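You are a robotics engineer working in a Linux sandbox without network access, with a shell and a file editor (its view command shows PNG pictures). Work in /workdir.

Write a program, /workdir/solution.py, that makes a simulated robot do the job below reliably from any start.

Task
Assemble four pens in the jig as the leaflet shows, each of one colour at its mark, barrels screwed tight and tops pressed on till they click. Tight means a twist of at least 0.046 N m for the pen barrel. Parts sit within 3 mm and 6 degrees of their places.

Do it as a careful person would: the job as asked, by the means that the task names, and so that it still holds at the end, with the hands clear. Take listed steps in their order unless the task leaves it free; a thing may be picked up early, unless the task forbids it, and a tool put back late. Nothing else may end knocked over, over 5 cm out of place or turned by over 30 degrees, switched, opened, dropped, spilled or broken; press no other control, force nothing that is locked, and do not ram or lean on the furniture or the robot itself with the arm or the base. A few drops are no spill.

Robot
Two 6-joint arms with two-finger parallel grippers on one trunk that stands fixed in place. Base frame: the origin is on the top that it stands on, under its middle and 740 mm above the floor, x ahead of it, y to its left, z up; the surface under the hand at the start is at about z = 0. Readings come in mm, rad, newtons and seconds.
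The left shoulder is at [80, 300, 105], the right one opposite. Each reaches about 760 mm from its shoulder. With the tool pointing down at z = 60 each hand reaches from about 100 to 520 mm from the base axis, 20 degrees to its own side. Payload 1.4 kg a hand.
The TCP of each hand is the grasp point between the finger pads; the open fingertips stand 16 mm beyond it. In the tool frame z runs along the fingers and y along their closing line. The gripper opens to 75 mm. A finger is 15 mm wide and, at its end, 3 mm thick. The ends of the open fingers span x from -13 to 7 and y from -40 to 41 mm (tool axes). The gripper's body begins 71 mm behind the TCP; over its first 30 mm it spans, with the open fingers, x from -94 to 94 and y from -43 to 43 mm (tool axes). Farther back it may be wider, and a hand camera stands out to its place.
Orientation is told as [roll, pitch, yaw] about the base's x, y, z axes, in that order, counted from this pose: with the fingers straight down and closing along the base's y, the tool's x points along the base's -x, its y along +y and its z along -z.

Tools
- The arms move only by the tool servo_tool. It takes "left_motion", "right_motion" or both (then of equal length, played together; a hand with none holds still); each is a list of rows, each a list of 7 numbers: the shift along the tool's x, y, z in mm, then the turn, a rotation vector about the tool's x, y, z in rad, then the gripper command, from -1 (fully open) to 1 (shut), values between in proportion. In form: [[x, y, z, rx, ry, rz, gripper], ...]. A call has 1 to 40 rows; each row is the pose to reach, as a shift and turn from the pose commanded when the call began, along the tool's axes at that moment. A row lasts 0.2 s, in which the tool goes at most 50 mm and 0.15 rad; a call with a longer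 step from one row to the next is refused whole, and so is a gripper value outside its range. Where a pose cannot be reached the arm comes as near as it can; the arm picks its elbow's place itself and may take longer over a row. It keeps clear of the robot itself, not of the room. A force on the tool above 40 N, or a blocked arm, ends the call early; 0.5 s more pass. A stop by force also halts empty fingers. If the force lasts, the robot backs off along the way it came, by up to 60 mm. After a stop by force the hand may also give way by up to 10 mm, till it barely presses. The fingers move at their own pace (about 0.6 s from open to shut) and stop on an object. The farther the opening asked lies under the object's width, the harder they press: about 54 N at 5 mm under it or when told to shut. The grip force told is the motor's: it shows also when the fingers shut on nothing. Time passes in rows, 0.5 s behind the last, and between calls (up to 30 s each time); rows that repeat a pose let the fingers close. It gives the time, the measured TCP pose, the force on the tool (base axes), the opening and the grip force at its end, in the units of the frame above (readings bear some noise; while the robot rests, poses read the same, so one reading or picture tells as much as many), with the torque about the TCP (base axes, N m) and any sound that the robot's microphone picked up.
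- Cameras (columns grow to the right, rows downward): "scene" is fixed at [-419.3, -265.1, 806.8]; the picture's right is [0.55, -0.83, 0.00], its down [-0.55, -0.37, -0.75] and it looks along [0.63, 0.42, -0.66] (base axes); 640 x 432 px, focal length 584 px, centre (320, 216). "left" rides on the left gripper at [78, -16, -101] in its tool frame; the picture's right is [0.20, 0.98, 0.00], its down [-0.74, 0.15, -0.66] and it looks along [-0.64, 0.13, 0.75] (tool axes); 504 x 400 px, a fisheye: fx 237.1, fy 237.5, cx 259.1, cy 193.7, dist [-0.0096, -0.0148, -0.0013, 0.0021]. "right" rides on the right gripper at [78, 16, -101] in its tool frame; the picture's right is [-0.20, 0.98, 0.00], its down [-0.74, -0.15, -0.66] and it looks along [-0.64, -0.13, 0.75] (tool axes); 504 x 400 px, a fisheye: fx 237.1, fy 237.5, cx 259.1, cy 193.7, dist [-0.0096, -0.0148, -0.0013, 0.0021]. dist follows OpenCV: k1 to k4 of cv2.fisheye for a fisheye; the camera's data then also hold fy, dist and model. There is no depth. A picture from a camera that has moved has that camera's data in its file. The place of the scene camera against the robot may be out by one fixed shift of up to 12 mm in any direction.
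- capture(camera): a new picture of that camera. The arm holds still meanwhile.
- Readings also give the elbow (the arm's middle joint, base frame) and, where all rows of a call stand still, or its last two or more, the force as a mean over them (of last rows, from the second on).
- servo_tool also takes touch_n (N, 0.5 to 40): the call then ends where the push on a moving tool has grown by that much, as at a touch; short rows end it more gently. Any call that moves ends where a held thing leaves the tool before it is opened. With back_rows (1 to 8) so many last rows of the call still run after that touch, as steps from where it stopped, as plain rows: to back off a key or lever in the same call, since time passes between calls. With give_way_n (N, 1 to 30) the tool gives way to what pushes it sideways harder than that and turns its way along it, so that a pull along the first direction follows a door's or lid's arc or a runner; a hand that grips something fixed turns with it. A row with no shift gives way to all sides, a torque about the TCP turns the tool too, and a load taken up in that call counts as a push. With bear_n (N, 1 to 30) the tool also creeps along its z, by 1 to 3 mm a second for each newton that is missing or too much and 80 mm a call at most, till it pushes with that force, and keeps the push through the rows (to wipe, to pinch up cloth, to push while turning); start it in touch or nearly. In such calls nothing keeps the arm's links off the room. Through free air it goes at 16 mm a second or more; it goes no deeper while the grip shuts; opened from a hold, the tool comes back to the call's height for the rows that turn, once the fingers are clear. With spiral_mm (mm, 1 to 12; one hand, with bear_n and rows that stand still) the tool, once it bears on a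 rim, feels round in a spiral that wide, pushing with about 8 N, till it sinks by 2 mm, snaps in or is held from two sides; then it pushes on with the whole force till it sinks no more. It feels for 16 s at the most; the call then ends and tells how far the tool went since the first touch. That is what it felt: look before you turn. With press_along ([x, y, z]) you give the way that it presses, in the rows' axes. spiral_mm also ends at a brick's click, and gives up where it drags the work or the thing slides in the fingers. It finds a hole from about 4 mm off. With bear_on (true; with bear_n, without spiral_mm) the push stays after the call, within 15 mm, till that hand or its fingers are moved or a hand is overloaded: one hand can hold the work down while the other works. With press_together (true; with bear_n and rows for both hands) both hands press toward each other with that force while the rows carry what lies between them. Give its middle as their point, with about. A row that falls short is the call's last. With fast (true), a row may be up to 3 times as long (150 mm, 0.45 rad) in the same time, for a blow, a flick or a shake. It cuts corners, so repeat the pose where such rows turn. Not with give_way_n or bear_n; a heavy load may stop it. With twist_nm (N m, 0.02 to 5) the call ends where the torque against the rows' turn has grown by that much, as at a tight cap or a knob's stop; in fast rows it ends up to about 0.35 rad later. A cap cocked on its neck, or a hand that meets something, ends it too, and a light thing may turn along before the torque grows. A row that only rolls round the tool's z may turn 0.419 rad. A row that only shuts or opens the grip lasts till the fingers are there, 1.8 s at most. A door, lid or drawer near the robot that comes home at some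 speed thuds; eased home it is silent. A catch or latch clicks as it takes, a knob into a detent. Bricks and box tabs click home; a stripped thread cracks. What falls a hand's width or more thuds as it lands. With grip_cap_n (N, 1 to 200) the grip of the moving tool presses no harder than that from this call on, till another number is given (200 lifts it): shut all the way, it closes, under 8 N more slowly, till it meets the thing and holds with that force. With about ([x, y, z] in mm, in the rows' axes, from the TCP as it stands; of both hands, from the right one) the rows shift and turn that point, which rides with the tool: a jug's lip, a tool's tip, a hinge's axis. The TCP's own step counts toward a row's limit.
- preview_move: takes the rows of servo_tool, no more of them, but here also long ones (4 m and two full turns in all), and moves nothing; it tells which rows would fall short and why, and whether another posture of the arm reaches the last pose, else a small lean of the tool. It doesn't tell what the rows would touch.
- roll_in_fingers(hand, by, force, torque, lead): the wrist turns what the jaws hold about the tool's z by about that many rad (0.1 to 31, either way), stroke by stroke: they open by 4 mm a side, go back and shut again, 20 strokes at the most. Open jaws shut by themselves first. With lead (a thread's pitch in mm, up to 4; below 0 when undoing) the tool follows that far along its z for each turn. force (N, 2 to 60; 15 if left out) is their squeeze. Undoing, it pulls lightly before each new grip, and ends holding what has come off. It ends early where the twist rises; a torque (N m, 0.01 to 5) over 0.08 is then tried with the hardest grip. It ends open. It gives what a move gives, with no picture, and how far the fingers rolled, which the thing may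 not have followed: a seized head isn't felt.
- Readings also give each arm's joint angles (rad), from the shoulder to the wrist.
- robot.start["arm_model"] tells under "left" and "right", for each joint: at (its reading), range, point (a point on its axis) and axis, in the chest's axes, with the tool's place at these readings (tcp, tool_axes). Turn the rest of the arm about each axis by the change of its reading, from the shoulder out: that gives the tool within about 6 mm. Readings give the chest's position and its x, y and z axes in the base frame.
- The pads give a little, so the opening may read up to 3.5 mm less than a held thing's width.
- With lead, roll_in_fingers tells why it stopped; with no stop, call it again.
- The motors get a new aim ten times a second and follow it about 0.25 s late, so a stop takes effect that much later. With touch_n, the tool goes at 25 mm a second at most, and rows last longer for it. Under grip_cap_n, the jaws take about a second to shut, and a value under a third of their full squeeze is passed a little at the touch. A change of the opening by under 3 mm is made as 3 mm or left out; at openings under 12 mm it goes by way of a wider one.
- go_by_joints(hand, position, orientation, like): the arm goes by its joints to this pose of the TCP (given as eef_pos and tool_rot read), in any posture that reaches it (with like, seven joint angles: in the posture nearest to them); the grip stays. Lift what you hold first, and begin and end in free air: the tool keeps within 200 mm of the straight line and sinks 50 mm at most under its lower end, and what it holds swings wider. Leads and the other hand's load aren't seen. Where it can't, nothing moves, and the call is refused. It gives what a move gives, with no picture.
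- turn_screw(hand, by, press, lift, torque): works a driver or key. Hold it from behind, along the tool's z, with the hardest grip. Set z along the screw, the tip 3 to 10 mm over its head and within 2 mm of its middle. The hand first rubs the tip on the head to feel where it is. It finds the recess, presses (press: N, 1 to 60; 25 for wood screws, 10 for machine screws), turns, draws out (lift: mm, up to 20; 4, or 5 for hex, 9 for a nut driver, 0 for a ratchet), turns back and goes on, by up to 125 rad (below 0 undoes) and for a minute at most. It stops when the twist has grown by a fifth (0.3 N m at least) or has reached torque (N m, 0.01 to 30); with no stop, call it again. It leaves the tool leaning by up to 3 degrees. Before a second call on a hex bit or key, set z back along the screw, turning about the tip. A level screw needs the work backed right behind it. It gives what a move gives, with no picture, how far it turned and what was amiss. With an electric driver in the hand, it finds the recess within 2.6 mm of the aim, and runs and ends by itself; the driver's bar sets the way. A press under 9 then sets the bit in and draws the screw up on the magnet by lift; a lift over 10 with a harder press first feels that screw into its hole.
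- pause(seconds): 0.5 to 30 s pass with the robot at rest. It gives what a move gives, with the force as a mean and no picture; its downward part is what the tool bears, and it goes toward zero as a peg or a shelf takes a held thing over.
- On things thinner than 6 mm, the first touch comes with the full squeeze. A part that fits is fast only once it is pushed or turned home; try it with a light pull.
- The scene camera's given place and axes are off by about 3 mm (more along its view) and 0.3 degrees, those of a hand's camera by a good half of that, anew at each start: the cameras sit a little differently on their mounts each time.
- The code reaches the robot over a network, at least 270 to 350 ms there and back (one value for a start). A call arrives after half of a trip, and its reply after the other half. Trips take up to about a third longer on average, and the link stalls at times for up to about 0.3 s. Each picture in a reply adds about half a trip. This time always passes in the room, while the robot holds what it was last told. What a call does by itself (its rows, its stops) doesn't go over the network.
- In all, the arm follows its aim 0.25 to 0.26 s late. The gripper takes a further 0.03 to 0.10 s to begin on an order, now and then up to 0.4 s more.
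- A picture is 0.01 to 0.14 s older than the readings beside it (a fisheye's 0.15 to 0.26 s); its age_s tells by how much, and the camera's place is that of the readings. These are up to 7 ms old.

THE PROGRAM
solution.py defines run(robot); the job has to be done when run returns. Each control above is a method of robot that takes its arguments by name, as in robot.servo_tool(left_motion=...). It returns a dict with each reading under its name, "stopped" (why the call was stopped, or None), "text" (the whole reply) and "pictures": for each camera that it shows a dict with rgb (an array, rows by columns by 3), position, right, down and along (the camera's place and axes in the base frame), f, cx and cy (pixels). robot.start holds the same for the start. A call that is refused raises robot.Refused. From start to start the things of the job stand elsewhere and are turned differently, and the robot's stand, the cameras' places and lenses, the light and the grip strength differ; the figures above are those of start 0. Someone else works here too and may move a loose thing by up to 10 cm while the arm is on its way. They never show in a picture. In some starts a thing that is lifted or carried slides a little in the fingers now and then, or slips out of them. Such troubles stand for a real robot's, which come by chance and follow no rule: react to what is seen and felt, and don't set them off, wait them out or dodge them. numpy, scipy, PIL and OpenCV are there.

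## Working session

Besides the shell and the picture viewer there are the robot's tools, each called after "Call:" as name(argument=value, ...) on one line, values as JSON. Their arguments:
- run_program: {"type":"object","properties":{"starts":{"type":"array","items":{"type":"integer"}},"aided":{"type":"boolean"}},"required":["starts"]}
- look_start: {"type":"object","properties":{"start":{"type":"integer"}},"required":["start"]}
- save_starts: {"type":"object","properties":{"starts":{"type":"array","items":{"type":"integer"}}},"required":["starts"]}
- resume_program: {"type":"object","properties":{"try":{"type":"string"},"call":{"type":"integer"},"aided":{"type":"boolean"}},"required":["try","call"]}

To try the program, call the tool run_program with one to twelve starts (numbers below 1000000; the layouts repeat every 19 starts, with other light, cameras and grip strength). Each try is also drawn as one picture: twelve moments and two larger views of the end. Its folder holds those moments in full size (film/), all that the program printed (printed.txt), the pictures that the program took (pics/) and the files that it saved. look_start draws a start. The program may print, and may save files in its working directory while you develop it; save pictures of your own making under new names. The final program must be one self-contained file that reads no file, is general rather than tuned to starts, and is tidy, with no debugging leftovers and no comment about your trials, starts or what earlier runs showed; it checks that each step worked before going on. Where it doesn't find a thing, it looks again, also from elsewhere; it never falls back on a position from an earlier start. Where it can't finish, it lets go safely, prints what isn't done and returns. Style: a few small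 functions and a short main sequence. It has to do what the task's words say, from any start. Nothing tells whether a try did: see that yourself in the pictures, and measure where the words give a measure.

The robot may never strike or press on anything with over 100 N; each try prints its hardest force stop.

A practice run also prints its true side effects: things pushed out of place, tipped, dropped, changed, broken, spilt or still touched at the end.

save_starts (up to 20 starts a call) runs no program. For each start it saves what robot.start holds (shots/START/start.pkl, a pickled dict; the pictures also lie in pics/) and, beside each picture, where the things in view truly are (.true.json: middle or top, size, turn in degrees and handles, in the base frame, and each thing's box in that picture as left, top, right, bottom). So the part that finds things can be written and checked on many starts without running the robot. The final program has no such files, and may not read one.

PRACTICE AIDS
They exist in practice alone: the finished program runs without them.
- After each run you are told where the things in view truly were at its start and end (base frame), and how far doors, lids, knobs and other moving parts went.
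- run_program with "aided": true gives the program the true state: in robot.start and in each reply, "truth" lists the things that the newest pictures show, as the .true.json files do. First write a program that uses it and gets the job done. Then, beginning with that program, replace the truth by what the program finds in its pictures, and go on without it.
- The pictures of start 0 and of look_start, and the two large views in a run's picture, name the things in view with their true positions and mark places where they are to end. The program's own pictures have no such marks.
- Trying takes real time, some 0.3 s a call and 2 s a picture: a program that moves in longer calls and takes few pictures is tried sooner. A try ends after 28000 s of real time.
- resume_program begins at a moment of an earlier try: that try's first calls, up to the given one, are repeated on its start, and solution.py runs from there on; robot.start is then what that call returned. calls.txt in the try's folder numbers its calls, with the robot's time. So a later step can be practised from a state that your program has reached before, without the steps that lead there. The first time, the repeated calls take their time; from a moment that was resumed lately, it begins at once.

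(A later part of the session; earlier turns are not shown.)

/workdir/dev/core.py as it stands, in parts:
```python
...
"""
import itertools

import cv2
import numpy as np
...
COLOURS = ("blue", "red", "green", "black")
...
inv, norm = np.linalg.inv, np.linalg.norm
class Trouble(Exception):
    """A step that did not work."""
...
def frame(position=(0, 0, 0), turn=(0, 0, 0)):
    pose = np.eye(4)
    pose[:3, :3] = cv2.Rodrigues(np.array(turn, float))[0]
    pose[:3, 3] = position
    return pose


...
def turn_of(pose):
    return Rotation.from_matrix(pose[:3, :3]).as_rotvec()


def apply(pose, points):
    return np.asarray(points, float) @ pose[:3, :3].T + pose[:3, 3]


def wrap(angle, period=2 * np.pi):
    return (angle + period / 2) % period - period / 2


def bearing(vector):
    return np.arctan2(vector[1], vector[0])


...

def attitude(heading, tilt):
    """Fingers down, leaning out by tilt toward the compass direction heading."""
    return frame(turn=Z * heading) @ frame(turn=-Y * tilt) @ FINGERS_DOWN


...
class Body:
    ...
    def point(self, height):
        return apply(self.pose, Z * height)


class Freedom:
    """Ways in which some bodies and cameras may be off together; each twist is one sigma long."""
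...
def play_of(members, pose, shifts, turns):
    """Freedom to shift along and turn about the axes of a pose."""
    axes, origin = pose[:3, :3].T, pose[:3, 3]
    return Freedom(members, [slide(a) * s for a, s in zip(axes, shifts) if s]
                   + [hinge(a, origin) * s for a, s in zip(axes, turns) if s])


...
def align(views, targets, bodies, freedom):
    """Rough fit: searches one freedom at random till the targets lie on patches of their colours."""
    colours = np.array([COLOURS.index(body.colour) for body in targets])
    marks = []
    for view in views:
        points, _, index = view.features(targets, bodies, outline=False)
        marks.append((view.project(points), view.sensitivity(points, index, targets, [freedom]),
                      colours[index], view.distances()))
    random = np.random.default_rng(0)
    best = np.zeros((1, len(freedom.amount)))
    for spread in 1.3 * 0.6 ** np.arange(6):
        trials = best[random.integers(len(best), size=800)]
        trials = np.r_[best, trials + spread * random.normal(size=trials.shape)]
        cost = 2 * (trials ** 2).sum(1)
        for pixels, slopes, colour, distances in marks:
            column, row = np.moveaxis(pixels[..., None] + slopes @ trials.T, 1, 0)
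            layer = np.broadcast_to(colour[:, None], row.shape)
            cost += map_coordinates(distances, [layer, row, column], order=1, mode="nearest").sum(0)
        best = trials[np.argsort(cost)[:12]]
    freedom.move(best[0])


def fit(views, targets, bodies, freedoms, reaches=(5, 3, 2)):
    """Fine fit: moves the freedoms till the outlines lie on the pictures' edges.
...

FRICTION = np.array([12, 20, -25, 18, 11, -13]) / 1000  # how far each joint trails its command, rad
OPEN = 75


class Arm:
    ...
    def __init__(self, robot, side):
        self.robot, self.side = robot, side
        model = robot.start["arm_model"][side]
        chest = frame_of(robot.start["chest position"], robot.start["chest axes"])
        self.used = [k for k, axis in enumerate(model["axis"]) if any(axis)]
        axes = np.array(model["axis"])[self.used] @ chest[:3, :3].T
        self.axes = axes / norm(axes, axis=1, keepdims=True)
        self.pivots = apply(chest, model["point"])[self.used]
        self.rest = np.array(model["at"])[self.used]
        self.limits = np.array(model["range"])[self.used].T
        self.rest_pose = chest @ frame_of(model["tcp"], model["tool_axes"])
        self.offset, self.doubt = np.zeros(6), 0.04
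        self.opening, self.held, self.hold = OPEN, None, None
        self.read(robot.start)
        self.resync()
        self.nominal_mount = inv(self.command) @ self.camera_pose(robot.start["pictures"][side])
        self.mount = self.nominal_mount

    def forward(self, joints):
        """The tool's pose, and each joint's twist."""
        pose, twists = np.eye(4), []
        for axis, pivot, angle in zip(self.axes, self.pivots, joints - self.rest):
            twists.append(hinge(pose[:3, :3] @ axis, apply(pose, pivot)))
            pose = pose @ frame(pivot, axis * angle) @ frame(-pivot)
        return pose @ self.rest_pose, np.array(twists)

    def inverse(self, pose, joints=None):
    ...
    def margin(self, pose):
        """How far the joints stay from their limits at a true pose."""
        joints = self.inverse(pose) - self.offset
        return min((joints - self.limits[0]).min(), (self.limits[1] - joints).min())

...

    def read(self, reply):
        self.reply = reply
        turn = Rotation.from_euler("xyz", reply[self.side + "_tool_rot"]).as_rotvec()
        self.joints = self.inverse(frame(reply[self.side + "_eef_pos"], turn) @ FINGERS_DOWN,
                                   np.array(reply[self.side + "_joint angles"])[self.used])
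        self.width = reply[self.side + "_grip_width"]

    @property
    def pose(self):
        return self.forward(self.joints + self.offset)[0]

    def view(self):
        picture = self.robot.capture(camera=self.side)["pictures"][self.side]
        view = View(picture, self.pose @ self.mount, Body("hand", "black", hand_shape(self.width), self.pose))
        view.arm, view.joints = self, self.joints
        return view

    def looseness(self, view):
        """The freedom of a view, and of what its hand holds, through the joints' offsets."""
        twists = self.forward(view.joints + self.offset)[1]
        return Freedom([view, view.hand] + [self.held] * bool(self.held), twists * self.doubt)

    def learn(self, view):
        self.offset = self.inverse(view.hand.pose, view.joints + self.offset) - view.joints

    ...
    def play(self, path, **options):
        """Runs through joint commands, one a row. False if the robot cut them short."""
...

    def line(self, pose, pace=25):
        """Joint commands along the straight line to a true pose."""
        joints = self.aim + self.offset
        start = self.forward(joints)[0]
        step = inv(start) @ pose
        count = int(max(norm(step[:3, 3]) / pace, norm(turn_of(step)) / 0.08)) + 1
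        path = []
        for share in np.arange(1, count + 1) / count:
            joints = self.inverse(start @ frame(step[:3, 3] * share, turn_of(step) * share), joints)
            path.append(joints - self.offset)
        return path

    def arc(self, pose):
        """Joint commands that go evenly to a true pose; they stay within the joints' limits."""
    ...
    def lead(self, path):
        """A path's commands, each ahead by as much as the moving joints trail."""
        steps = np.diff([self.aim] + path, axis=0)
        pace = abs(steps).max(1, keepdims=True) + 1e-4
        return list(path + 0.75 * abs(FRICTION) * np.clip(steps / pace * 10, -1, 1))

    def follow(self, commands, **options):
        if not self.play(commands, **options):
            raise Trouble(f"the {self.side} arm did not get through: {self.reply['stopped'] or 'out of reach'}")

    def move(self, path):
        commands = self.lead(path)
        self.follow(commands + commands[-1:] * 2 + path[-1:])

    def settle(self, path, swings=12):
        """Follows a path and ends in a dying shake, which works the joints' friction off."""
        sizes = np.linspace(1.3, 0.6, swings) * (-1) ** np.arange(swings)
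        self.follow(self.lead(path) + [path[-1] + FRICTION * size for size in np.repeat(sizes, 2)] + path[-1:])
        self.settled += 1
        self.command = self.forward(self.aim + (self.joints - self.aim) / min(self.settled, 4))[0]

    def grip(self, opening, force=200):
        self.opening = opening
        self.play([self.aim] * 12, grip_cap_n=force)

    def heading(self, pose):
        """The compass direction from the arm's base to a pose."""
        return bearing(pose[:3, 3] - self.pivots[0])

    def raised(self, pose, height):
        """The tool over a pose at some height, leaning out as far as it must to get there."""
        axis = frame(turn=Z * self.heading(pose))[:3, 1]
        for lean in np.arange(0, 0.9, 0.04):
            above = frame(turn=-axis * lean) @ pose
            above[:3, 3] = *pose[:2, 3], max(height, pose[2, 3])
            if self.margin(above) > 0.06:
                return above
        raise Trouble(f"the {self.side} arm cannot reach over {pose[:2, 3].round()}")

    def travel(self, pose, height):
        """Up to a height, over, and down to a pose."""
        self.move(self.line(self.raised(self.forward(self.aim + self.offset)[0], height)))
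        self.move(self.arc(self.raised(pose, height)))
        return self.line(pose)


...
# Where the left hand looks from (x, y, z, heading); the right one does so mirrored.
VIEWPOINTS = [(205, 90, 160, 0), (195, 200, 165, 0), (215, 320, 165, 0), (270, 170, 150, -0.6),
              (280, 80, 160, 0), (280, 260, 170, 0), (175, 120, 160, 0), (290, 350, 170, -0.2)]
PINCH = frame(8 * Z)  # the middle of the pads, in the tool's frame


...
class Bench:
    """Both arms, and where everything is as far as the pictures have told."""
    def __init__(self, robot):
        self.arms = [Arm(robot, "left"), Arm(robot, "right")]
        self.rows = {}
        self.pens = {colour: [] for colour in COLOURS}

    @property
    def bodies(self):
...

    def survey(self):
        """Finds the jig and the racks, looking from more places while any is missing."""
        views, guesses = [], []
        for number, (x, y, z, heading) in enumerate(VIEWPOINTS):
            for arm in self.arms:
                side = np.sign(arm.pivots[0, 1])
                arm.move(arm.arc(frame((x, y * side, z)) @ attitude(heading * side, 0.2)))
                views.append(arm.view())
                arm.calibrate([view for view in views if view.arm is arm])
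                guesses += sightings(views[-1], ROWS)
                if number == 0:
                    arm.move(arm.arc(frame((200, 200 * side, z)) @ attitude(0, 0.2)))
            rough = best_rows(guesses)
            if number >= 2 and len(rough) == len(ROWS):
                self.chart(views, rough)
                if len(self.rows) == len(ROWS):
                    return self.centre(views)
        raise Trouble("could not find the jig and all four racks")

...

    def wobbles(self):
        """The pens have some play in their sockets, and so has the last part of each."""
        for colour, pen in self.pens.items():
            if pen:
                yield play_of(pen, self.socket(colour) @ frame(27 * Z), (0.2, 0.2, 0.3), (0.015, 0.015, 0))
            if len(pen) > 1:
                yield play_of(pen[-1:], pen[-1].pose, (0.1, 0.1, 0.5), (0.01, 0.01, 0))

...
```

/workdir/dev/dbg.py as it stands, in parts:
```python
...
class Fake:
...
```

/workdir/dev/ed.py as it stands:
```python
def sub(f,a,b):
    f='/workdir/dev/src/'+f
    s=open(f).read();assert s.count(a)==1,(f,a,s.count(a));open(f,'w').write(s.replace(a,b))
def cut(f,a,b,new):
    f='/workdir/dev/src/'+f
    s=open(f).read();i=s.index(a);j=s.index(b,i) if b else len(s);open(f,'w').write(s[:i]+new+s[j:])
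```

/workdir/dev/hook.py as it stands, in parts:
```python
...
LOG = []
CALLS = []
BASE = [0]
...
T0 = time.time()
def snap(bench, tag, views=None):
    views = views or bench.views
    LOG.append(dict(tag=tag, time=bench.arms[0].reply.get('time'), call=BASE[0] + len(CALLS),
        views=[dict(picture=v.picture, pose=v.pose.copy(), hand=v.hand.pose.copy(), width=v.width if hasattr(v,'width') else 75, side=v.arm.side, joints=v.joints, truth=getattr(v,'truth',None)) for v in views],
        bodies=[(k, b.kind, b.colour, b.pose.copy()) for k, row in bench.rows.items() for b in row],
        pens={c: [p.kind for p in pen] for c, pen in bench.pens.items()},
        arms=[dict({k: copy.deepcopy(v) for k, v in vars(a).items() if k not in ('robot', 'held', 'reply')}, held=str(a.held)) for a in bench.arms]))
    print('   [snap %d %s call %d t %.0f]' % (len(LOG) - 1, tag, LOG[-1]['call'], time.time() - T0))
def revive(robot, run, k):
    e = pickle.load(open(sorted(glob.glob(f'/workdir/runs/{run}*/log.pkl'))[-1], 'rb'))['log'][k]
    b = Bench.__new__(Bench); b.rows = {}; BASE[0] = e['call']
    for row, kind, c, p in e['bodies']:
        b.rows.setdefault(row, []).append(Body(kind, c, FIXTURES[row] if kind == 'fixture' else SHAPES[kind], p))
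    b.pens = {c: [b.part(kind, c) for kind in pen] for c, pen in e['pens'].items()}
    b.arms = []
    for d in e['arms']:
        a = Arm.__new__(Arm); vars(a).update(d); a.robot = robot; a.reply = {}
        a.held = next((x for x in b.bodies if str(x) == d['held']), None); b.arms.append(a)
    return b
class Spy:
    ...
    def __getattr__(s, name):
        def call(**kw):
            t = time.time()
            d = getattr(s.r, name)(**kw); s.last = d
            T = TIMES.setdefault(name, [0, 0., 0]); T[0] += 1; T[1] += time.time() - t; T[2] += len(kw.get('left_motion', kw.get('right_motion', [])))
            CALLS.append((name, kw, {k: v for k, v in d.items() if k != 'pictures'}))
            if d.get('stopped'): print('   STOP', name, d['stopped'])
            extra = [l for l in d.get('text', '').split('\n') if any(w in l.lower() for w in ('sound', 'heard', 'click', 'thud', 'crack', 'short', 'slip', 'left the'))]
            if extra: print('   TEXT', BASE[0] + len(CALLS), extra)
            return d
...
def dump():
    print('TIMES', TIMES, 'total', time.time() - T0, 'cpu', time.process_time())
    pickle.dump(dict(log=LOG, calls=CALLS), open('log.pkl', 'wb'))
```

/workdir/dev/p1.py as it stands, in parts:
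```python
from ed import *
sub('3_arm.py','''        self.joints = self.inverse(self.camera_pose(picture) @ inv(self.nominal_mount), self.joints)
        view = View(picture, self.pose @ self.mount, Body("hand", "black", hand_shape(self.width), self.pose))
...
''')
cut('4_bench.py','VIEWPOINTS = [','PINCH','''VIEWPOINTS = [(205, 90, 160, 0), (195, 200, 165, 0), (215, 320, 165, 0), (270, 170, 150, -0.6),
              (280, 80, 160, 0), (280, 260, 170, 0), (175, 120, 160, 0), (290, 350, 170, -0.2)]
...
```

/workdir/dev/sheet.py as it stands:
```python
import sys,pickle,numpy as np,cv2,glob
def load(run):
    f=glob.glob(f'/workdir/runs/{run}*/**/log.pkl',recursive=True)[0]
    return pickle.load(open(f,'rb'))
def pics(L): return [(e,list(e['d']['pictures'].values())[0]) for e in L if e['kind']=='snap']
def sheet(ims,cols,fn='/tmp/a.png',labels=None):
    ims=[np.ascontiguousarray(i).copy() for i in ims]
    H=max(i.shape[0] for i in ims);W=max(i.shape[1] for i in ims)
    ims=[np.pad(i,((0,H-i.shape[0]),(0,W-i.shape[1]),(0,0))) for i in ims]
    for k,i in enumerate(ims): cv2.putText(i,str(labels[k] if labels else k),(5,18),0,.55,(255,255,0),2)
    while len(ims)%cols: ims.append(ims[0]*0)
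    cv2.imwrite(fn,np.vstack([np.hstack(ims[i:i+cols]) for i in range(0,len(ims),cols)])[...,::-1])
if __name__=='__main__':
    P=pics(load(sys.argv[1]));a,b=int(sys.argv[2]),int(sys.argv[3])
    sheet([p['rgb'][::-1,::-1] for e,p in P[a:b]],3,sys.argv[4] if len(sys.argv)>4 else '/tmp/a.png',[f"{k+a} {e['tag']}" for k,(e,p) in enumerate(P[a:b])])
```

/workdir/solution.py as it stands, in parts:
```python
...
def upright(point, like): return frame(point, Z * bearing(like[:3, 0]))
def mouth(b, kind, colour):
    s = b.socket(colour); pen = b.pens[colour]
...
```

```bash
cd /workdir/dev; cat > t15.py <<'E'
from dbg import *
S=pickle.load(open('/workdir/shots/0/start.pkl','rb'))
b=Bench(Fake(S))
SP={'grip':(205,3,42,32,34+10),'refill':(265,3,86,32,64+10),'barrel':(-160,3,59,34,116+10),'top':(-230,15,40,38,126+10)}
def need(arm,p,h):
    for t in range(0,60,2):
        if arm.margin(frame(p)@attitude(h,np.radians(t))@inv(PINCH))>0.1: return t
    return 99
for dx,dy in ((0,0),(50,-50),(-50,0),(50,100),(50,0),(0,50)):
    print((dx,dy))
    for kind,(y,foot,pinch,lift,z) in SP.items():
        for arm in b.arms:
            s=np.sign(arm.pivots[0,1])
            def H(p,src):
                if kind=='top': return -s*1.22
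                return arm.heading(frame(p))
            src=[(x+dx,y+dy,foot+pinch+lift) for x in (205,255,305,355)]
            dst=[(230+dx,yy+dy,z+pinch) for yy in (104,48,-8,-64)]
            print('  ',kind,arm.side,[need(arm,p,H(p,1)) for p in src],[need(arm,p,H(p,0)) for p in dst],[round(np.degrees(arm.heading(frame(p)))) for p in src+dst])
E
python3 t15.py
```

```text
(0, 0)
   grip left [0, 0, 0, 0] [0, 0, 0, 2] [-33, -26, -21, -18, -49, -56, -61, -65]
   grip right [20, 24, 28, 32] [6, 0, 0, 0] [74, 69, 64, 60, 67, 64, 60, 54]
   refill left [0, 0, 0, 0] [4, 6, 8, 14] [-14, -10, -8, -7, -49, -56, -61, -65]
   refill right [36, 40, 44, 48] [16, 12, 8, 6] [76, 71, 67, 62, 67, 64, 60, 54]
   barrel left [14, 18, 22, 26] [10, 12, 14, 18] [-73, -67, -62, -57, -49, -56, -61, -65]
   barrel right [0, 0, 0, 0] [20, 16, 12, 10] [44, 36, 30, 25, 67, 64, 60, 54]
   top left [26, 30, 34, 38] [8, 10, 12, 16] [-75, -70, -65, -61, -49, -56, -61, -65]
   top right [0, 0, 0, 0] [20, 14, 12, 10] [26, 20, 16, 13, 67, 64, 60, 54]
(50, -50)
   grip left [0, 0, 0, 0] [0, 0, 4, 10] [-37, -31, -26, -23, -48, -54, -58, -62]
   grip right [14, 18, 24, 30] [4, 0, 0, 0] [67, 62, 57, 53, 58, 54, 48, 40]
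   refill left [0, 0, 0, 2] [8, 10, 14, 20] [-24, -19, -16, -14, -48, -54, -58, -62]
   refill right [30, 34, 38, 44] [14, 10, 8, 6] [69, 65, 60, 56, 58, 54, 48, 40]
   barrel left [26, 30, 36, 40] [12, 16, 18, 24] [-69, -64, -60, -56, -48, -54, -58, -62]
   barrel right [0, 0, 0, 0] [18, 14, 12, 10] [25, 20, 17, 15, 58, 54, 48, 40]
   top left [40, 44, 48, 54] [12, 14, 18, 24] [-71, -67, -63, -59, -48, -54, -58, -62]
   top right [0, 0, 0, 0] [18, 14, 12, 10] [6, 5, 4, 3, 58, 54, 48, 40]
(-50, 0)
   grip left [0, 0, 0, 0] [0, 0, 0, 0] [-45, -33, -26, -21, -59, -65, -69, -72]
   grip right [18, 20, 24, 28] [4, 0, 0, 0] [79, 74, 69, 64, 73, 71, 68, 63]
   refill left [4, 0, 0, 0] [4, 6, 8, 12] [-20, -14, -10, -8, -59, -65, -69, -72]
   refill right [34, 36, 40, 44] [16, 10, 6, 4] [80, 76, 71, 67, 73, 71, 68, 63]
   barrel left [12, 14, 18, 22] [12, 10, 12, 16] [-78, -73, -67, -62, -59, -65, -69, -72]
   barrel right [0, 0, 0, 0] [20, 14, 12, 10] [56, 44, 36, 30, 73, 71, 68, 63]
   top left [24, 26, 30, 34] [8, 8, 10, 14] [-80, -75, -70, -65, -59, -65, -69, -72]
   top right [0, 0, 0, 0] [18, 14, 10, 8] [36, 26, 20, 16, 73, 71, 68, 63]
(50, 100)
   grip left [0, 0, 0, 0] [0, 0, 0, 0] [1, 1, 1, 1, -24, -35, -43, -50]
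   grip right [44, 46, 52, 58] [26, 16, 8, 2] [72, 68, 64, 60, 66, 64, 61, 57]
   refill left [0, 0, 0, 2] [4, 4, 6, 8] [18, 15, 12, 11, -24, -35, -43, -50]
   refill right [99, 99, 99, 99] [34, 26, 18, 14] [74, 70, 66, 63, 66, 64, 61, 57]
   barrel left [4, 8, 12, 16] [10, 10, 12, 14] [-62, -56, -51, -46, -24, -35, -43, -50]
   barrel right [0, 0, 0, 6] [38, 28, 22, 18] [51, 44, 39, 35, 66, 64, 61, 57]
   top left [12, 16, 22, 28] [12, 10, 10, 12] [-66, -60, -56, -51, -24, -35, -43, -50]
   top right [0, 0, 0, 0] [36, 28, 20, 16] [41, 35, 30, 26, 66, 64, 61, 57]
(50, 0)
   grip left [0, 0, 0, 0] [0, 0, 0, 4] [-26, -21, -18, -15, -42, -49, -54, -59]
   grip right [24, 28, 32, 38] [10, 2, 0, 0] [69, 64, 60, 56, 61, 58, 53, 47]
   refill left [0, 0, 0, 2] [6, 8, 12, 16] [-10, -8, -7, -6, -42, -49, -54, -59]
   refill right [40, 44, 48, 52] [20, 14, 10, 8] [71, 67, 62, 59, 61, 58, 53, 47]
   barrel left [18, 22, 26, 32] [12, 12, 16, 20] [-67, -62, -57, -53, -42, -49, -54, -59]
   barrel right [0, 0, 0, 0] [24, 18, 14, 12] [36, 30, 25, 22, 61, 58, 53, 47]
   top left [30, 34, 38, 44] [10, 12, 14, 18] [-70, -65, -61, -57, -42, -49, -54, -59]
   top right [0, 0, 0, 0] [22, 16, 14, 10] [20, 16, 13, 11, 61, 58, 53, 47]
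(0, 50)
   grip left [0, 0, 0, 0] [0, 0, 0, 0] [-17, -13, -10, -9, -41, -50, -57, -62]
   grip right [30, 34, 36, 42] [14, 6, 0, 0] [75, 71, 66, 62, 69, 67, 64, 59]
   refill left [0, 0, 0, 0] [4, 4, 6, 10] [6, 4, 4, 3, -41, -50, -57, -62]
   refill right [46, 50, 52, 58] [22, 16, 12, 8] [77, 72, 68, 64, 69, 67, 64, 59]
   barrel left [8, 10, 14, 18] [12, 10, 12, 14] [-71, -65, -59, -54, -41, -50, -57, -62]
   barrel right [0, 0, 0, 0] [26, 20, 16, 12] [53, 44, 38, 33, 69, 67, 64, 59]
   top left [18, 20, 24, 30] [10, 8, 10, 12] [-73, -68, -63, -58, -41, -50, -57, -62]
   top right [0, 0, 0, 0] [26, 18, 14, 10] [40, 32, 26, 22, 69, 67, 64, 59]
```

```bash
cd /workdir/dev; cat > t16.py <<'E'
import json,glob,numpy as np
for s in range(19):
    T={}
    for f in glob.glob(f'/workdir/shots/{s}/pics/*.true.json'):
        d=json.load(open(f)); d=d if isinstance(d,list) else d.get('things',d)
        for t in d: T[(t['name'],tuple(t['centre']))]=t
    bx=[t['centre'] for (n,c),t in T.items() if n=='pen barrel']
    print(s,max(bx) if bx else None,[(t['centre'],t['yaw'],t.get('size'),t['tilt'],t['foot_top_z']) for (n,c),t in T.items() if 'leaflet' in n])
E
python3 t16.py; python3 - <<'E'
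import sys; sys.path.insert(0,'/workdir/dev')
from PIL import Image
ims=[Image.open(f'/workdir/shots/{s}/pics/000_scene.png') for s in (2,6,12,13,3,4)]
W=Image.new('RGB',(1920,864))
for k,im in enumerate(ims): W.paste(im,(k%3*640,k//3*432))
W.save('/tmp/a.png')
E
```

```text
0 [355.0, -160.0, 38.0] []
1 [355.0, -160.0, 38.0] []
2 [405.0, -210.0, 38.0] []
3 [305.0, -160.0, 38.0] [([491.0, -51.0, 133.0], -87.0, [420.0, 193.0, 265.0], 0, [0.0, 265.0])]
4 [405.0, -210.0, 38.0] []
5 [405.0, -210.0, 38.0] []
6 [405.0, -60.0, 38.0] []
7 [355.0, -160.0, 38.0] []
8 [405.0, -210.0, 38.0] []
9 [355.0, -160.0, 38.0] []
10 [305.0, -160.0, 38.0] []
11 [355.0, -160.0, 38.0] []
12 [405.0, -160.0, 38.0] []
13 [355.0, -110.0, 38.0] []
14 [355.0, -160.0, 38.0] []
15 [405.0, -210.0, 38.0] []
16 [405.0, -210.0, 38.0] []
17 [405.0, -210.0, 38.0] []
18 [355.0, -160.0, 38.0] []
```

View /tmp/a.png

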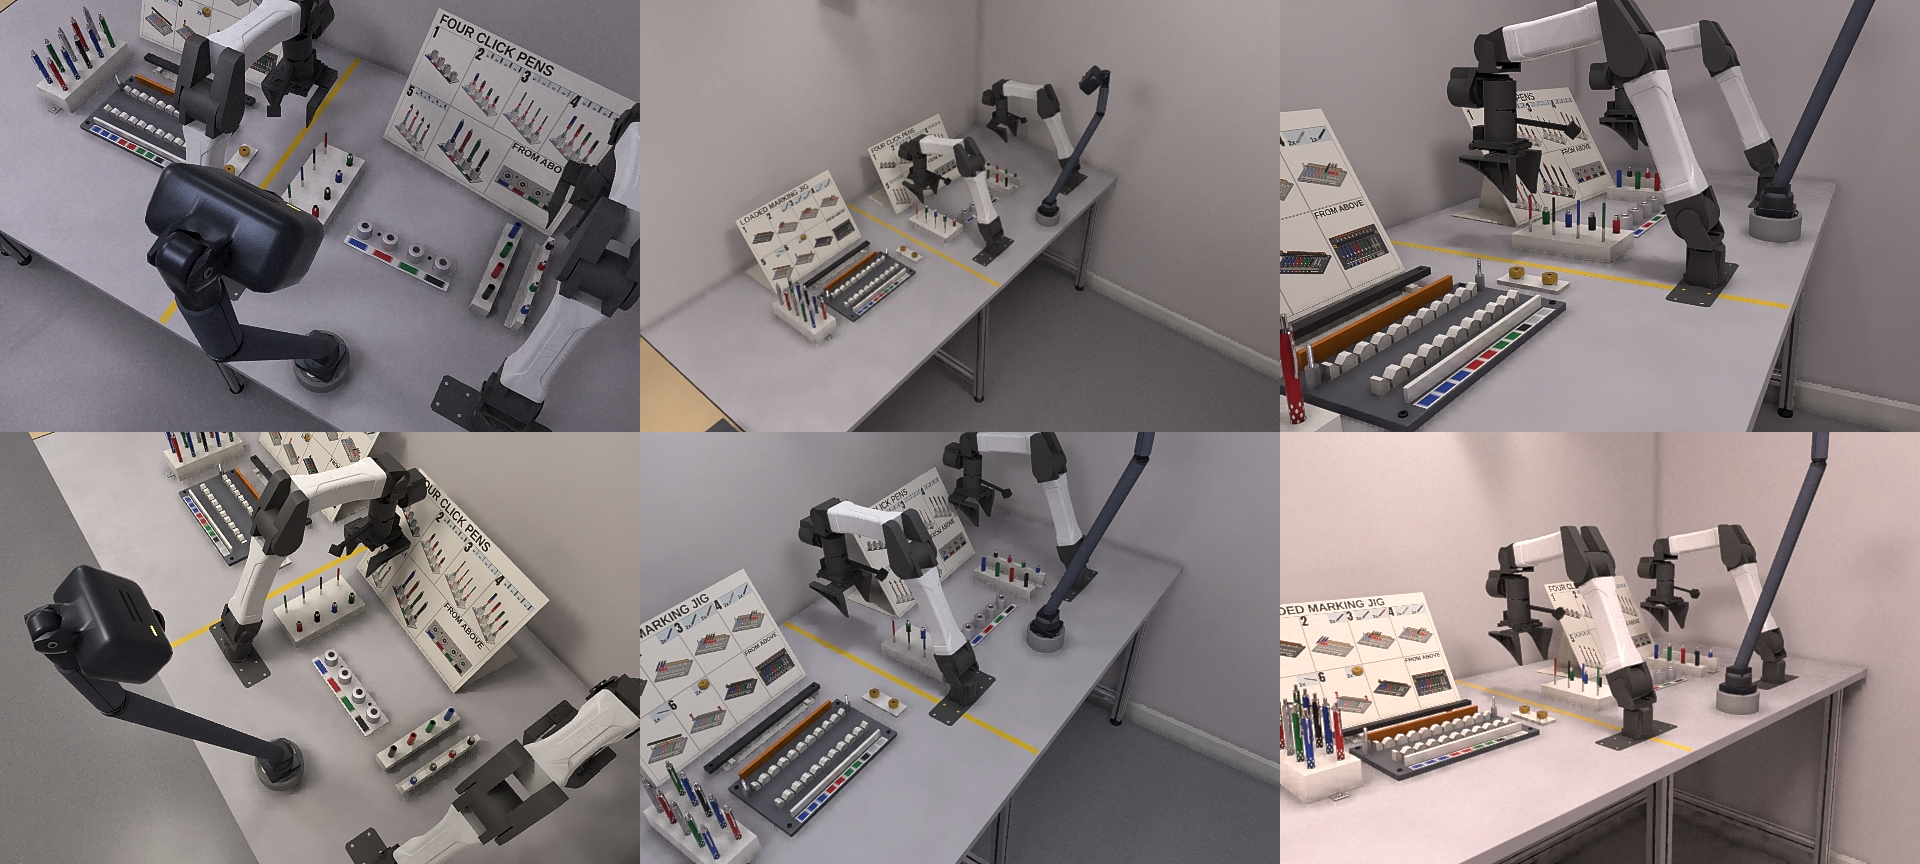

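```bash
cd /workdir/dev; cat > p2.py <<'E'
from ed import *
sub('1_geometry.py','import itertools\n','import itertools\nfrom collections import namedtuple\n')
sub('1_geometry.py','''def attitude(heading, tilt):''','''def upright(point, heading):
    return frame(point, Z * heading)


def attitude(heading, tilt):''')
sub('3_arm.py','''FRICTION = np.array([12, 20, -25, 18, 11, -13]) / 1000  # how far each joint trails its command, rad
''','''FRICTION = np.array([12, 20, -25, 18, 11, -13]) / 1000  # how far each joint trails its command, rad
STIFFNESS = np.array([80, 80, 80, 10, 10, 10]) * 1000  # N mm per rad
WRIST_LAG = np.array([0, 0, 0, 0.6, 0.6, 0.6])  # rows by which the wrist is later than the arm
''')
sub('3_arm.py','''        self.opening, self.held, self.hold = OPEN, None, None
''','''        self.outward = np.sign(self.pivots[0, 1])
        self.opening, self.held, self.hold, self.heard = OPEN, None, None, ""
''')
sub('3_arm.py','''        self.width = reply[self.side + "_grip_width"]
''','''        self.width = reply[self.side + "_grip_width"]
        self.twist = reply[self.side + "_ft_torque"][2]
        self.heard += "".join(line for line in reply.get("text", "").splitlines() if line.startswith("heard"))
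''')
sub('3_arm.py','''    def view(self):''','''    @property
    def aimed_pose(self):
        return self.forward(self.aim + self.offset)[0]

    def view(self):''')
cut('3_arm.py','    def line(self','    def arc','''    def line(self, pose, pace=25, swing=0.08):
        """Joint commands along the straight line to a true pose, in steps of mm and rad."""
        joints, start = self.aim + self.offset, self.aimed_pose
        step = inv(start) @ pose
        count = int(max(norm(step[:3, 3]) / pace, norm(turn_of(step)) / swing)) + 1
        path = []
        for share in np.arange(1, count + 1) / count:
            joints = self.inverse(start @ frame(step[:3, 3] * share, turn_of(step) * share), joints)
            path.append(joints - self.offset)
        return path

''')
cut('3_arm.py','    def follow(self','    def settle','''    def follow(self, commands, **options):
        if not np.isfinite(commands).all():
            raise Trouble(f"the {self.side} arm cannot reach that far")
        if not self.play(commands, **options):
            raise Trouble(f"the {self.side} arm did not get through: {self.reply['stopped'] or 'out of reach'}")

    def move(self, path, shake=0.0, rest=2):
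        commands = self.lead(path)
        commands += commands[-1:] * rest
        self.follow([q + FRICTION * shake * (-1) ** (k // 2) for k, q in enumerate(commands)] + path[-1:])

''')
cut('3_arm.py','    def grip(self','    def heading','''    def grip(self, opening, force=200):
        self.opening = opening
        self.play([self.aim] * (3 if opening else 9), grip_cap_n=force)

    def roll(self, pose, swing, opening, force=200):
        """Sets the fingers, then rolls the tool to a pose. Returns the twist that is left on it."""
        self.opening = opening
        path = self.line(pose, swing=swing)
        commands = self.lead(path)
        early = list(commands + WRIST_LAG * np.diff([self.aim] + path, axis=0))
        self.follow([self.aim] * (2 if opening else 6) + early + commands[-1:] * 4, fast=True, grip_cap_n=force)
        self.aim = path[-1]
        return abs(self.twist)

    def press(self, joints, force):
        """From a posture, bears straight down on the pads' middle with so many newtons."""
        pose, twists = self.forward(joints + self.offset)
        lever = (twists[:, 3:] + np.cross(twists[:, :3], (pose @ PINCH)[:3, 3]))[:, 2]
        goal = joints - force * lever / STIFFNESS
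        self.follow(list(np.linspace(self.aim, goal, 6)[1:]) + [goal] * 3)

''')
cut('3_arm.py','    def travel(self',None,'''    def rise(self, height, pace=25):
        if self.aimed_pose[2, 3] < height - 5:
            self.move(self.line(self.raised(self.aimed_pose, height), pace), rest=1)

    def travel(self, pose, height):
        """Up to a height, over, and down to a pose."""
        self.rise(height)
        above = self.raised(pose, height)
        self.move(self.arc(above))
        if not np.allclose(above, pose, atol=0.01):
            self.move(self.line(pose))


''')
sub('3_arm.py','OPEN = 75\n','OPEN = 75\nPINCH = frame(8 * Z)  # the middle of the pads, in the tool\'s frame\n')
sub('4_bench.py','PINCH = frame(8 * Z)  # the middle of the pads, in the tool\'s frame\n','ROOM = 215  # kept between the two hands\n')
sub('4_bench.py','''                side = np.sign(arm.pivots[0, 1])
                arm.move(arm.arc(frame((x, y * side, z)) @ attitude(heading * side, 0.2)))
''','''                self.go(arm, frame((x, y * arm.outward, z)) @ attitude(heading * arm.outward, 0.2))
''')
sub('4_bench.py','''                if number == 0:
                    arm.move(arm.arc(frame((200, 200 * side, z)) @ attitude(0, 0.2)))
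''','')
cut('4_bench.py','VIEWPOINTS = [','ROOM','''VIEWPOINTS = [(205, 105, 160, 0), (195, 200, 165, 0), (215, 320, 165, 0), (270, 170, 160, -0.6),
              (280, 80, 160, 0), (280, 260, 170, 0), (175, 120, 160, 0), (290, 350, 170, -0.2)]
''')
sub('4_bench.py','''        self.pens = {colour: [] for colour in COLOURS}
''','''        self.pens = {colour: [] for colour in COLOURS}
        self.wobbles = {}
''')
sub('4_bench.py','''    def survey(self):''','''    def other(self, arm):
        return self.arms[arm is self.arms[0]]

    def by_distance(self, pose):
        return sorted(self.arms, key=lambda arm: norm(pose[:2, 3] - arm.pivots[0, :2]))

    def clearance(self, arm):
        """The height at which a hand, with what it holds, passes over everything."""
        tops = [apply(body.pose, solid.points)[:, 2].max() for body in self.landmarks for solid in body.solids]
        return max(tops, default=125) + 15 + (norm(arm.hold[:3, 3]) if arm.held else 18)

    def stand_by(self, arm, pose):
        """Sets a hand beside a place, out of the other's way, with its camera on that place."""
        x, y, z = pose[:3, 3]
        spot = np.array([min(x + 20, 300), y + ROOM * arm.outward, np.clip(z + 50, self.clearance(arm), 190)])
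        if norm(spot - arm.aimed_pose[:3, 3]) > 15:
            arm.travel(frame(spot) @ attitude(-0.55 * arm.outward, 0.35), self.clearance(arm))

    def go(self, arm, pose):
        """Takes a hand over everything to a pose; the other one makes room first."""
        other = self.other(arm)
        if (other.aimed_pose[1, 3] - pose[1, 3]) * other.outward < ROOM - 15:
            self.stand_by(other, pose)
        arm.travel(pose, self.clearance(arm))

    def survey(self):''')
cut('4_bench.py','    def wobbles(self):',None,'''    def seat(self, part, height):
        """Notes that a part is in its pen, which has some play in its socket, as the part has in the pen."""
        pen, socket = self.pens[part.colour], self.socket(part.colour)
        base = pen[0].pose if pen else socket
        part.pose = base @ upright(Z * (height - base[2, 3]), bearing((inv(base) @ part.pose)[:, 0]))
        if part not in pen:
            pen.append(part)
        if len(pen) == 1:
            self.wobbles[part.colour] = [play_of(pen, socket @ frame(20 * Z), (0.3, 0.3, 0), (0.025, 0.025, 0))]
        else:
            self.wobbles[part.colour][1:] = [play_of([part], part.pose, (0.2, 0.2, 0), (0.012, 0.012, 0))]

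    def look(self, arms, colour, loose=()):
        """Takes a picture with each arm; updates the arms, what they hold, the pens and the loose freedoms."""
        views = [arm.view() for arm in arms]
        bodies = self.bodies + [view.hand for view in views]
        holders = [view for view in views if view.arm.held]
        for view in holders:
            view.arm.held.pose = view.hand.pose @ view.arm.hold
        freedoms = [view.arm.looseness(view) for view in views]
        for view, freedom in zip(views, freedoms):
            align([view], self.landmarks, bodies, freedom)
        if len(self.pens[colour]) > 1:
            align(views, self.pens[colour], bodies, self.wobbles[colour][0])
        for view in holders:
            freedoms.append(play_of([view.arm.held], view.hand.pose @ PINCH, (1, 0.3, 1.5), (0.015, 0.04, 0.02)))
            align(views, [view.arm.held], bodies, freedoms[-1])
        self.support = fit(views, self.bodies, bodies, [*freedoms, *sum(self.wobbles.values(), []), *loose])
        for view in views:
            view.arm.learn(view)
        for view in holders:
            view.arm.hold = inv(view.hand.pose) @ view.arm.held.pose
        self.views = views


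''')
sub('2_vision.py','cost = 2 * (trials ** 2).sum(1)','cost = 2 * ((freedom.amount + trials) ** 2).sum(1)')
E
python3 p2.py
cat > src/5_job.py <<'E'
# ---------------------------------------------------------------- the job

# Heights on the part: pinch, nose (the end that goes in first). The hand's heading at the rack, turned inward.
# Heights over the table: mouth (what the nose goes into), seat (the part's foot when it is in).
# symmetry: the turn after which the part fits again. slack: how far the nose may be off the mouth.
Recipe = namedtuple("Recipe", "pinch nose width squeeze heading symmetry mouth seat slack")
RECIPES = {
    "grip": Recipe(42, 0, 12.5, 25, 0.6, np.pi / 3, 34, 4, 2.0),
    "refill": Recipe(86, 0, 4.7, 20, 0.5, 0.01, 64, 18, 1.3),
    "barrel": Recipe(59, 0, 12.8, 25, 0.7, 0.01, 116, 59, 1.3),
    "top": Recipe(40, 22, 12.0, 50, 1.22, 2 * np.pi, 126, 96.5, 0.7),
}
SCREWED_SEAT = 56
TIGHT = 0.07  # N m over the wrist's own friction; the task asks for 0.046


def turned(pose, hold, heading, symmetry):
    """A part's pose, turned by whole symmetries till the hand that holds it points nearest to heading."""
    now = bearing(-(pose @ inv(hold))[:3, 0])
    return pose @ frame(turn=Z * symmetry * np.round(wrap(heading - now) / symmetry))


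def on_axis(bench, colour, height):
    """An upright pose on a pen's axis, turned as the parts are to be."""
    pen, socket = bench.pens[colour], bench.socket(colour)
    guide = next((part.pose for part in pen[::-1] if part.point(0)[2] < height - 30), pen[0].pose if pen else socket)
    return upright(apply(guide, Z * (height - guide[2, 3])), bearing(socket[:, 1]))


def carrying(bench, arm, part, height):
    """The tool's pose that puts the held part's nose on its pen's axis at some height."""
    recipe, place = RECIPES[part.kind], on_axis(bench, part.colour, height)
    return turned(place, arm.hold, arm.heading(place), recipe.symmetry) @ frame(-Z * recipe.nose) @ inv(arm.hold)


def plan_grasp(bench, part):
    """The arm, and its pose on the part, that reach both rack and pen with the least lean."""
    recipe, start = RECIPES[part.kind], upright(part.point(0), bearing(part.pose[:, 0]))
    place = on_axis(bench, part.colour, recipe.mouth + 12) @ frame(-Z * recipe.nose)
    for most, arm in itertools.product((0.55, 0.8), bench.by_distance(start)):
        heading = -arm.outward * recipe.heading
        for tilt in np.arange(0.1, most, 0.04):
            hold = PINCH @ inv(attitude(heading * (part.kind == "top"), tilt)) @ frame(-Z * recipe.pinch)
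            grasp = turned(start, hold, heading, recipe.symmetry) @ inv(hold)
            end = turned(place, hold, arm.heading(place), recipe.symmetry) @ inv(hold)
            if min(arm.margin(frame(35 * Z) @ grasp), arm.margin(end)) > 0.09:
                return arm, frame(-part.point(recipe.pinch)) @ grasp
    raise Trouble("it is out of reach")


def approach(bench, arm, part, grasp, loose=()):
    """Brings the open fingers round a part. grasp is the tool's pose about the point to pinch."""
    def goal():
        return frame(part.point(RECIPES[part.kind].pinch)) @ grasp

    arm.opening = 40
    bench.go(arm, arm.raised(goal(), goal()[2, 3] + 35))
    for _ in range(7):
        bench.look([arm], part.colour, loose)
        if bench.support[part] < 5:
            raise Trouble("it is not where it was seen")
        if (abs(apply(inv(arm.pose), goal()[:3, 3])) < (1.8, 1.4, 2.0)).all():
            return
        arm.settle(arm.line(goal(), 12))
    raise Trouble("the hand does not come to rest at it")


def check_hold(arm, part):
    if abs(arm.width - RECIPES[part.kind].width) > 2:
        arm.held = None
        raise Trouble("it is not in the fingers")


def pick(bench, part):
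    """Draws a part out of its rack; returns the arm that holds it."""
    recipe = RECIPES[part.kind]
    arm, grasp = plan_grasp(bench, part)
    approach(bench, arm, part, grasp, [play_of([part], part.pose, (0.5, 0.5, 0), (0.01, 0.01, 0))])
    arm.hold = inv(arm.pose) @ part.pose
    arm.hold[1, 3] -= apply(arm.hold, Z * recipe.pinch)[1]
    arm.grip(0, recipe.squeeze)
    check_hold(arm, part)
    arm.held = part
    arm.move(arm.line(frame(36 * Z) @ arm.aimed_pose, 6), rest=1)
    check_hold(arm, part)
    return arm


def nose(arm, part):
    return apply(arm.pose @ arm.hold, Z * RECIPES[part.kind].nose)


def line_up(bench, arm, part, eyes):
    """Hovers the held part's nose just over the mouth that it goes into."""
    recipe = RECIPES[part.kind]

    def miss():
        return norm((nose(arm, part) - on_axis(bench, part.colour, recipe.mouth)[:3, 3])[:2])

    for _ in range(6):
        for _ in range(4):
            arm.settle(arm.line(carrying(bench, arm, part, recipe.mouth + 5), 8))
            if miss() < recipe.slack:
                break
        bench.look(eyes, part.colour)
        if miss() < 1.25 * recipe.slack:
            return
    raise Trouble("the hand does not come to rest over its pen")


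def lower(bench, arm, part, height, pace, **manner):
    """Lowers the nose along the pen's axis; returns by how much it stays too high."""
    arm.move(arm.line(carrying(bench, arm, part, height), pace), **manner)
    check_hold(arm, part)
    return nose(arm, part)[2] - height


def slide_in(bench, arm, part):
    """Slides a lined-up part down to its seat, jiggling it where it sticks."""
    recipe = RECIPES[part.kind]
    bottom = recipe.seat + recipe.nose
    entry = max(recipe.mouth - 10, bottom)
    if lower(bench, arm, part, entry, 1.5) > 4.5 and lower(bench, arm, part, entry, 1, shake=1, rest=16) > 4.5:
        return False
    if entry > bottom + 14:
        lower(bench, arm, part, bottom + 14, 4)
    left = lower(bench, arm, part, bottom - 4, 1.5, shake=0.6, rest=6) - 4
    for angle in (0, 0.1, -0.1, 0.25, -0.25, 0.5, -0.5)[:7 if part.kind == "grip" else 2]:
        if left < 3:
            break
        pose = carrying(bench, arm, part, bottom - 4) @ arm.hold @ frame(turn=Z * angle) @ inv(arm.hold)
        arm.move(arm.line(pose, swing=0.03), shake=1, rest=10)
        left = nose(arm, part)[2] - bottom
    return left < 3.5


def click(arm):
    """Presses a top harder and harder till it is heard to snap in."""
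    posture = arm.joints
    for force in (14, 22, 28, 34, 38):
        arm.press(posture, force)
        if "snap" in arm.heard:
            break
    arm.press(posture, 0)
    return "snap" in arm.heard


def insert(bench, arm, part):
    recipe, eye = RECIPES[part.kind], bench.other(arm)
    eyes = [arm] if part.kind == "grip" else [arm, eye]
    arm.heard = ""
    for _ in range(5):
        bench.go(arm, carrying(bench, arm, part, recipe.mouth + recipe.nose + 10))
        check_hold(arm, part)
        if eye in eyes:
            bench.stand_by(eye, on_axis(bench, part.colour, recipe.mouth))
        bench.look(eyes, part.colour)
        if part.kind == "top":  # keeps the clip off the barrel's rim
            aside = frame(2 * -arm.held.pose[:3, 1] * (1, 1, 0))
            arm.settle(arm.line(aside @ carrying(bench, arm, part, recipe.mouth + recipe.nose + 6)))
            arm.move(arm.line(aside @ carrying(bench, arm, part, recipe.mouth + 8), 3))
        line_up(bench, arm, part, eyes)
        if slide_in(bench, arm, part) and (part.kind != "top" or click(arm)):
            bench.look(eyes, part.colour)
            if norm(part.point(0) - on_axis(bench, part.colour, recipe.seat)[:3, 3]) < 3.5:
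                break
        arm.move(arm.line(carrying(bench, arm, part, recipe.mouth + recipe.nose + 10), 5))
    else:
        raise Trouble("it does not go in")
    arm.grip(36)
    arm.held = None
    bench.seat(part, recipe.seat)
    arm.move(arm.line(frame(22 * Z) @ arm.aimed_pose, 8), rest=1)


def screw(bench, colour):
    """Turns a barrel down in strokes, till the fingers slip on it at more than the twist that is asked."""
    barrel, socket = bench.pens[colour][2], bench.socket(colour)
    arm = bench.by_distance(socket)[0]
    heading = arm.heading(socket)

    def grasp(roll, height):
        return frame(apply(socket, Z * height)) @ attitude(heading + roll, 0) @ inv(PINCH)

    approach(bench, arm, barrel, attitude(heading, 0) @ inv(PINCH))
    frictions, tight = [], 0
    for stroke in range(16):
        frictions.append(arm.roll(grasp(1.45, 116), 0.26, 32))
        twist = arm.roll(grasp(-1.45, 113), 0.2, 0, np.clip(4 * stroke + 2, 28, 42))
        tight = tight + 1 if twist - np.median(frictions) > TIGHT else 0
        if stroke >= 7 and tight >= 2:
            break
    arm.roll(grasp(0, 116), 0.26, 36)
    bench.look([arm], colour, [play_of([barrel], barrel.pose, (0, 0, 3), ())])
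    bench.seat(barrel, SCREWED_SEAT)
    if tight < 2:
        raise Trouble("it does not get tight")


def run(robot):
    bench = Bench(robot)
    bench.survey()
    for kind in RECIPES:
        rack = bench.rows[kind][0].pose
        order = sorted(COLOURS, key=lambda colour: -norm((bench.socket(colour) - rack)[:2, 3]))
        for colour in order:
            part = bench.part(kind, colour)
            insert(bench, pick(bench, part), part)
        if kind == "barrel":
            for colour in order[::-1]:
                screw(bench, colour)
    for arm in bench.arms:
        arm.opening = OPEN
        arm.travel(frame((240, 260 * arm.outward, 190)) @ attitude(0, 0.3), bench.clearance(arm))
E
python3 - <<'E'
s=open('/workdir/dev/hook.py').read()
s=s.replace("pens={c: [p.kind for p in pen] for c, pen in bench.pens.items()},","pens={c: [p.kind for p in pen] for c, pen in bench.pens.items()}, wobbles={c: [(f.twists, f.amount.copy()) for f in fs] for c, fs in bench.wobbles.items()},")
s=s.replace("    b.arms = []\n","    b.wobbles = {}\n    for c, fs in e['wobbles'].items():\n        b.wobbles[c] = [Freedom(m, f[0].T) for m, f in zip((b.pens[c], b.pens[c][-1:]), fs)]\n        for w, f in zip(b.wobbles[c], fs): w.amount = f[1]\n    b.arms = []\n")
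s=s.replace("    print('   [snap %d %s call %d t %.0f]' % (len(LOG) - 1, tag, LOG[-1]['call'], time.time() - T0))\n","")
s=s.replace("'sound', 'heard', 'click', 'thud', 'crack', 'short', 'slip', 'left the'","'sound', 'heard', 'short', 'slip', 'left the'")
s+='''
STATE = dict(part=None, step='')
def truth_of(bench, part):
    T = [t for v in bench.views for t in (v.truth or []) if part.kind in t['name']]
    if T:
        t = min(T, key=lambda t: norm(np.array(t['centre']) - part.point({'grip': 30, 'refill': 49, 'barrel': 35, 'top': 27}[part.kind]) + (11, -2, 0)))
        return t['centre'], t['yaw'], t['tilt'], t['foot_top_z']
_look = Bench.look
def look_(s, arms, *a, **k):
    r = _look(s, arms, *a, **k); part = STATE['part']; snap(s, f"{STATE['step']} {part}"); arm = arms[0]
    msg = f"  look {len(LOG) - 1} call {LOG[-1]['call']} sup {s.support.get(part, 0):.0f}/{sum(s.support.values()):.0f}"
    if arm.held is part and part:
        rc = RECIPES[part.kind]; m = on_axis(s, part.colour, rc.mouth)[:3, 3]
        msg += f" miss {nose(arm, part) - m} lean {part.pose[:2, 2]} hold {apply(inv(PINCH) @ arm.hold, Z * rc.pinch)} {arm.hold[:2, 2]} pen {(m - s.socket(part.colour)[:3, 3])[:2]} foot {part.point(0)[2]:.1f}"
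    elif part:
        msg += f" miss {apply(inv(arm.pose @ PINCH), part.point(RECIPES[part.kind].pinch))} foot {part.point(0)[2]:.1f} lean {part.pose[:2, 2]} off {(1000 * arm.offset).round()}"
    if part and truth_of(s, part): msg += f" TRUE {truth_of(s, part)}"
    print(msg); return r
Bench.look = look_
def trace(name, before=None, after=None, owner=None):
    f = getattr(owner, name) if owner else globals()[name]
    def g(*a, **k):
        if before: before(*a, **k)
        r = f(*a, **k)
        if after: after(r, *a, **k)
        return r
    if owner: setattr(owner, name, g)
    else: globals()[name] = g
def begin(step):
    def f(bench, *a, **k):
        part = next((x for x in a if isinstance(x, Body)), None) or bench.pens[a[0]][2]
        STATE.update(part=part, step=step); print(f"{step.upper()} {part} call {BASE[0] + len(CALLS)} robot {CALLS[-1][2].get('time') if CALLS else 0} real {time.time() - T0:.0f}", flush=True)
    return f
for name in ('pick', 'insert', 'screw'): trace(name, begin(name))
trace('plan_grasp', after=lambda r, *a: print('  plan', r[0].side, 'tilt %.0f heading %.0f' % (np.degrees(np.arccos(-r[1][2, 2])), np.degrees(bearing(-r[1][:3, 0])))))
trace('lower', after=lambda r, bench, arm, part, height, *a, **k: print(f"  lower {height} left {r:.1f} off {(nose(arm, part) - on_axis(bench, part.colour, height)[:3, 3])[:2]} F {arm.reply[arm.side + '_wrist_force']} w {arm.width}"))
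trace('settle', after=lambda r, arm, *a, **k: print('    settle', (arm.pose - arm.aimed_pose)[:3, 3], 1000 * (arm.joints - arm.aim)), owner=Arm)
trace('roll', after=lambda r, arm, pose, swing, opening, *a: print('    roll', opening, a, r, (arm.pose - arm.aimed_pose)[:3, 3], (1000 * (arm.joints - arm.aim)).round(), arm.width, arm.reply[arm.side + '_gripper_force']), owner=Arm)
trace('press', after=lambda r, arm, q, F: print('    press', F, arm.reply[arm.side + '_wrist_force'], (1000 * (arm.joints - q)).round(), arm.heard), owner=Arm)
trace('grip', after=lambda r, arm, *a: print('    grip', a, arm.width, arm.reply[arm.side + '_gripper_force']), owner=Arm)
_run = run
def run(robot):
    try: _run(Spy(robot))
    finally: dump()
'''
open('/workdir/dev/hook.py','w').write(s)
E
python3 build.py hook.py; python3 -c "
import runpy; runpy.run_path('/workdir/solution.py')"; wc /workdir/dev/core.py
```

```text
 1019  5714 47373 /workdir/dev/core.py
```

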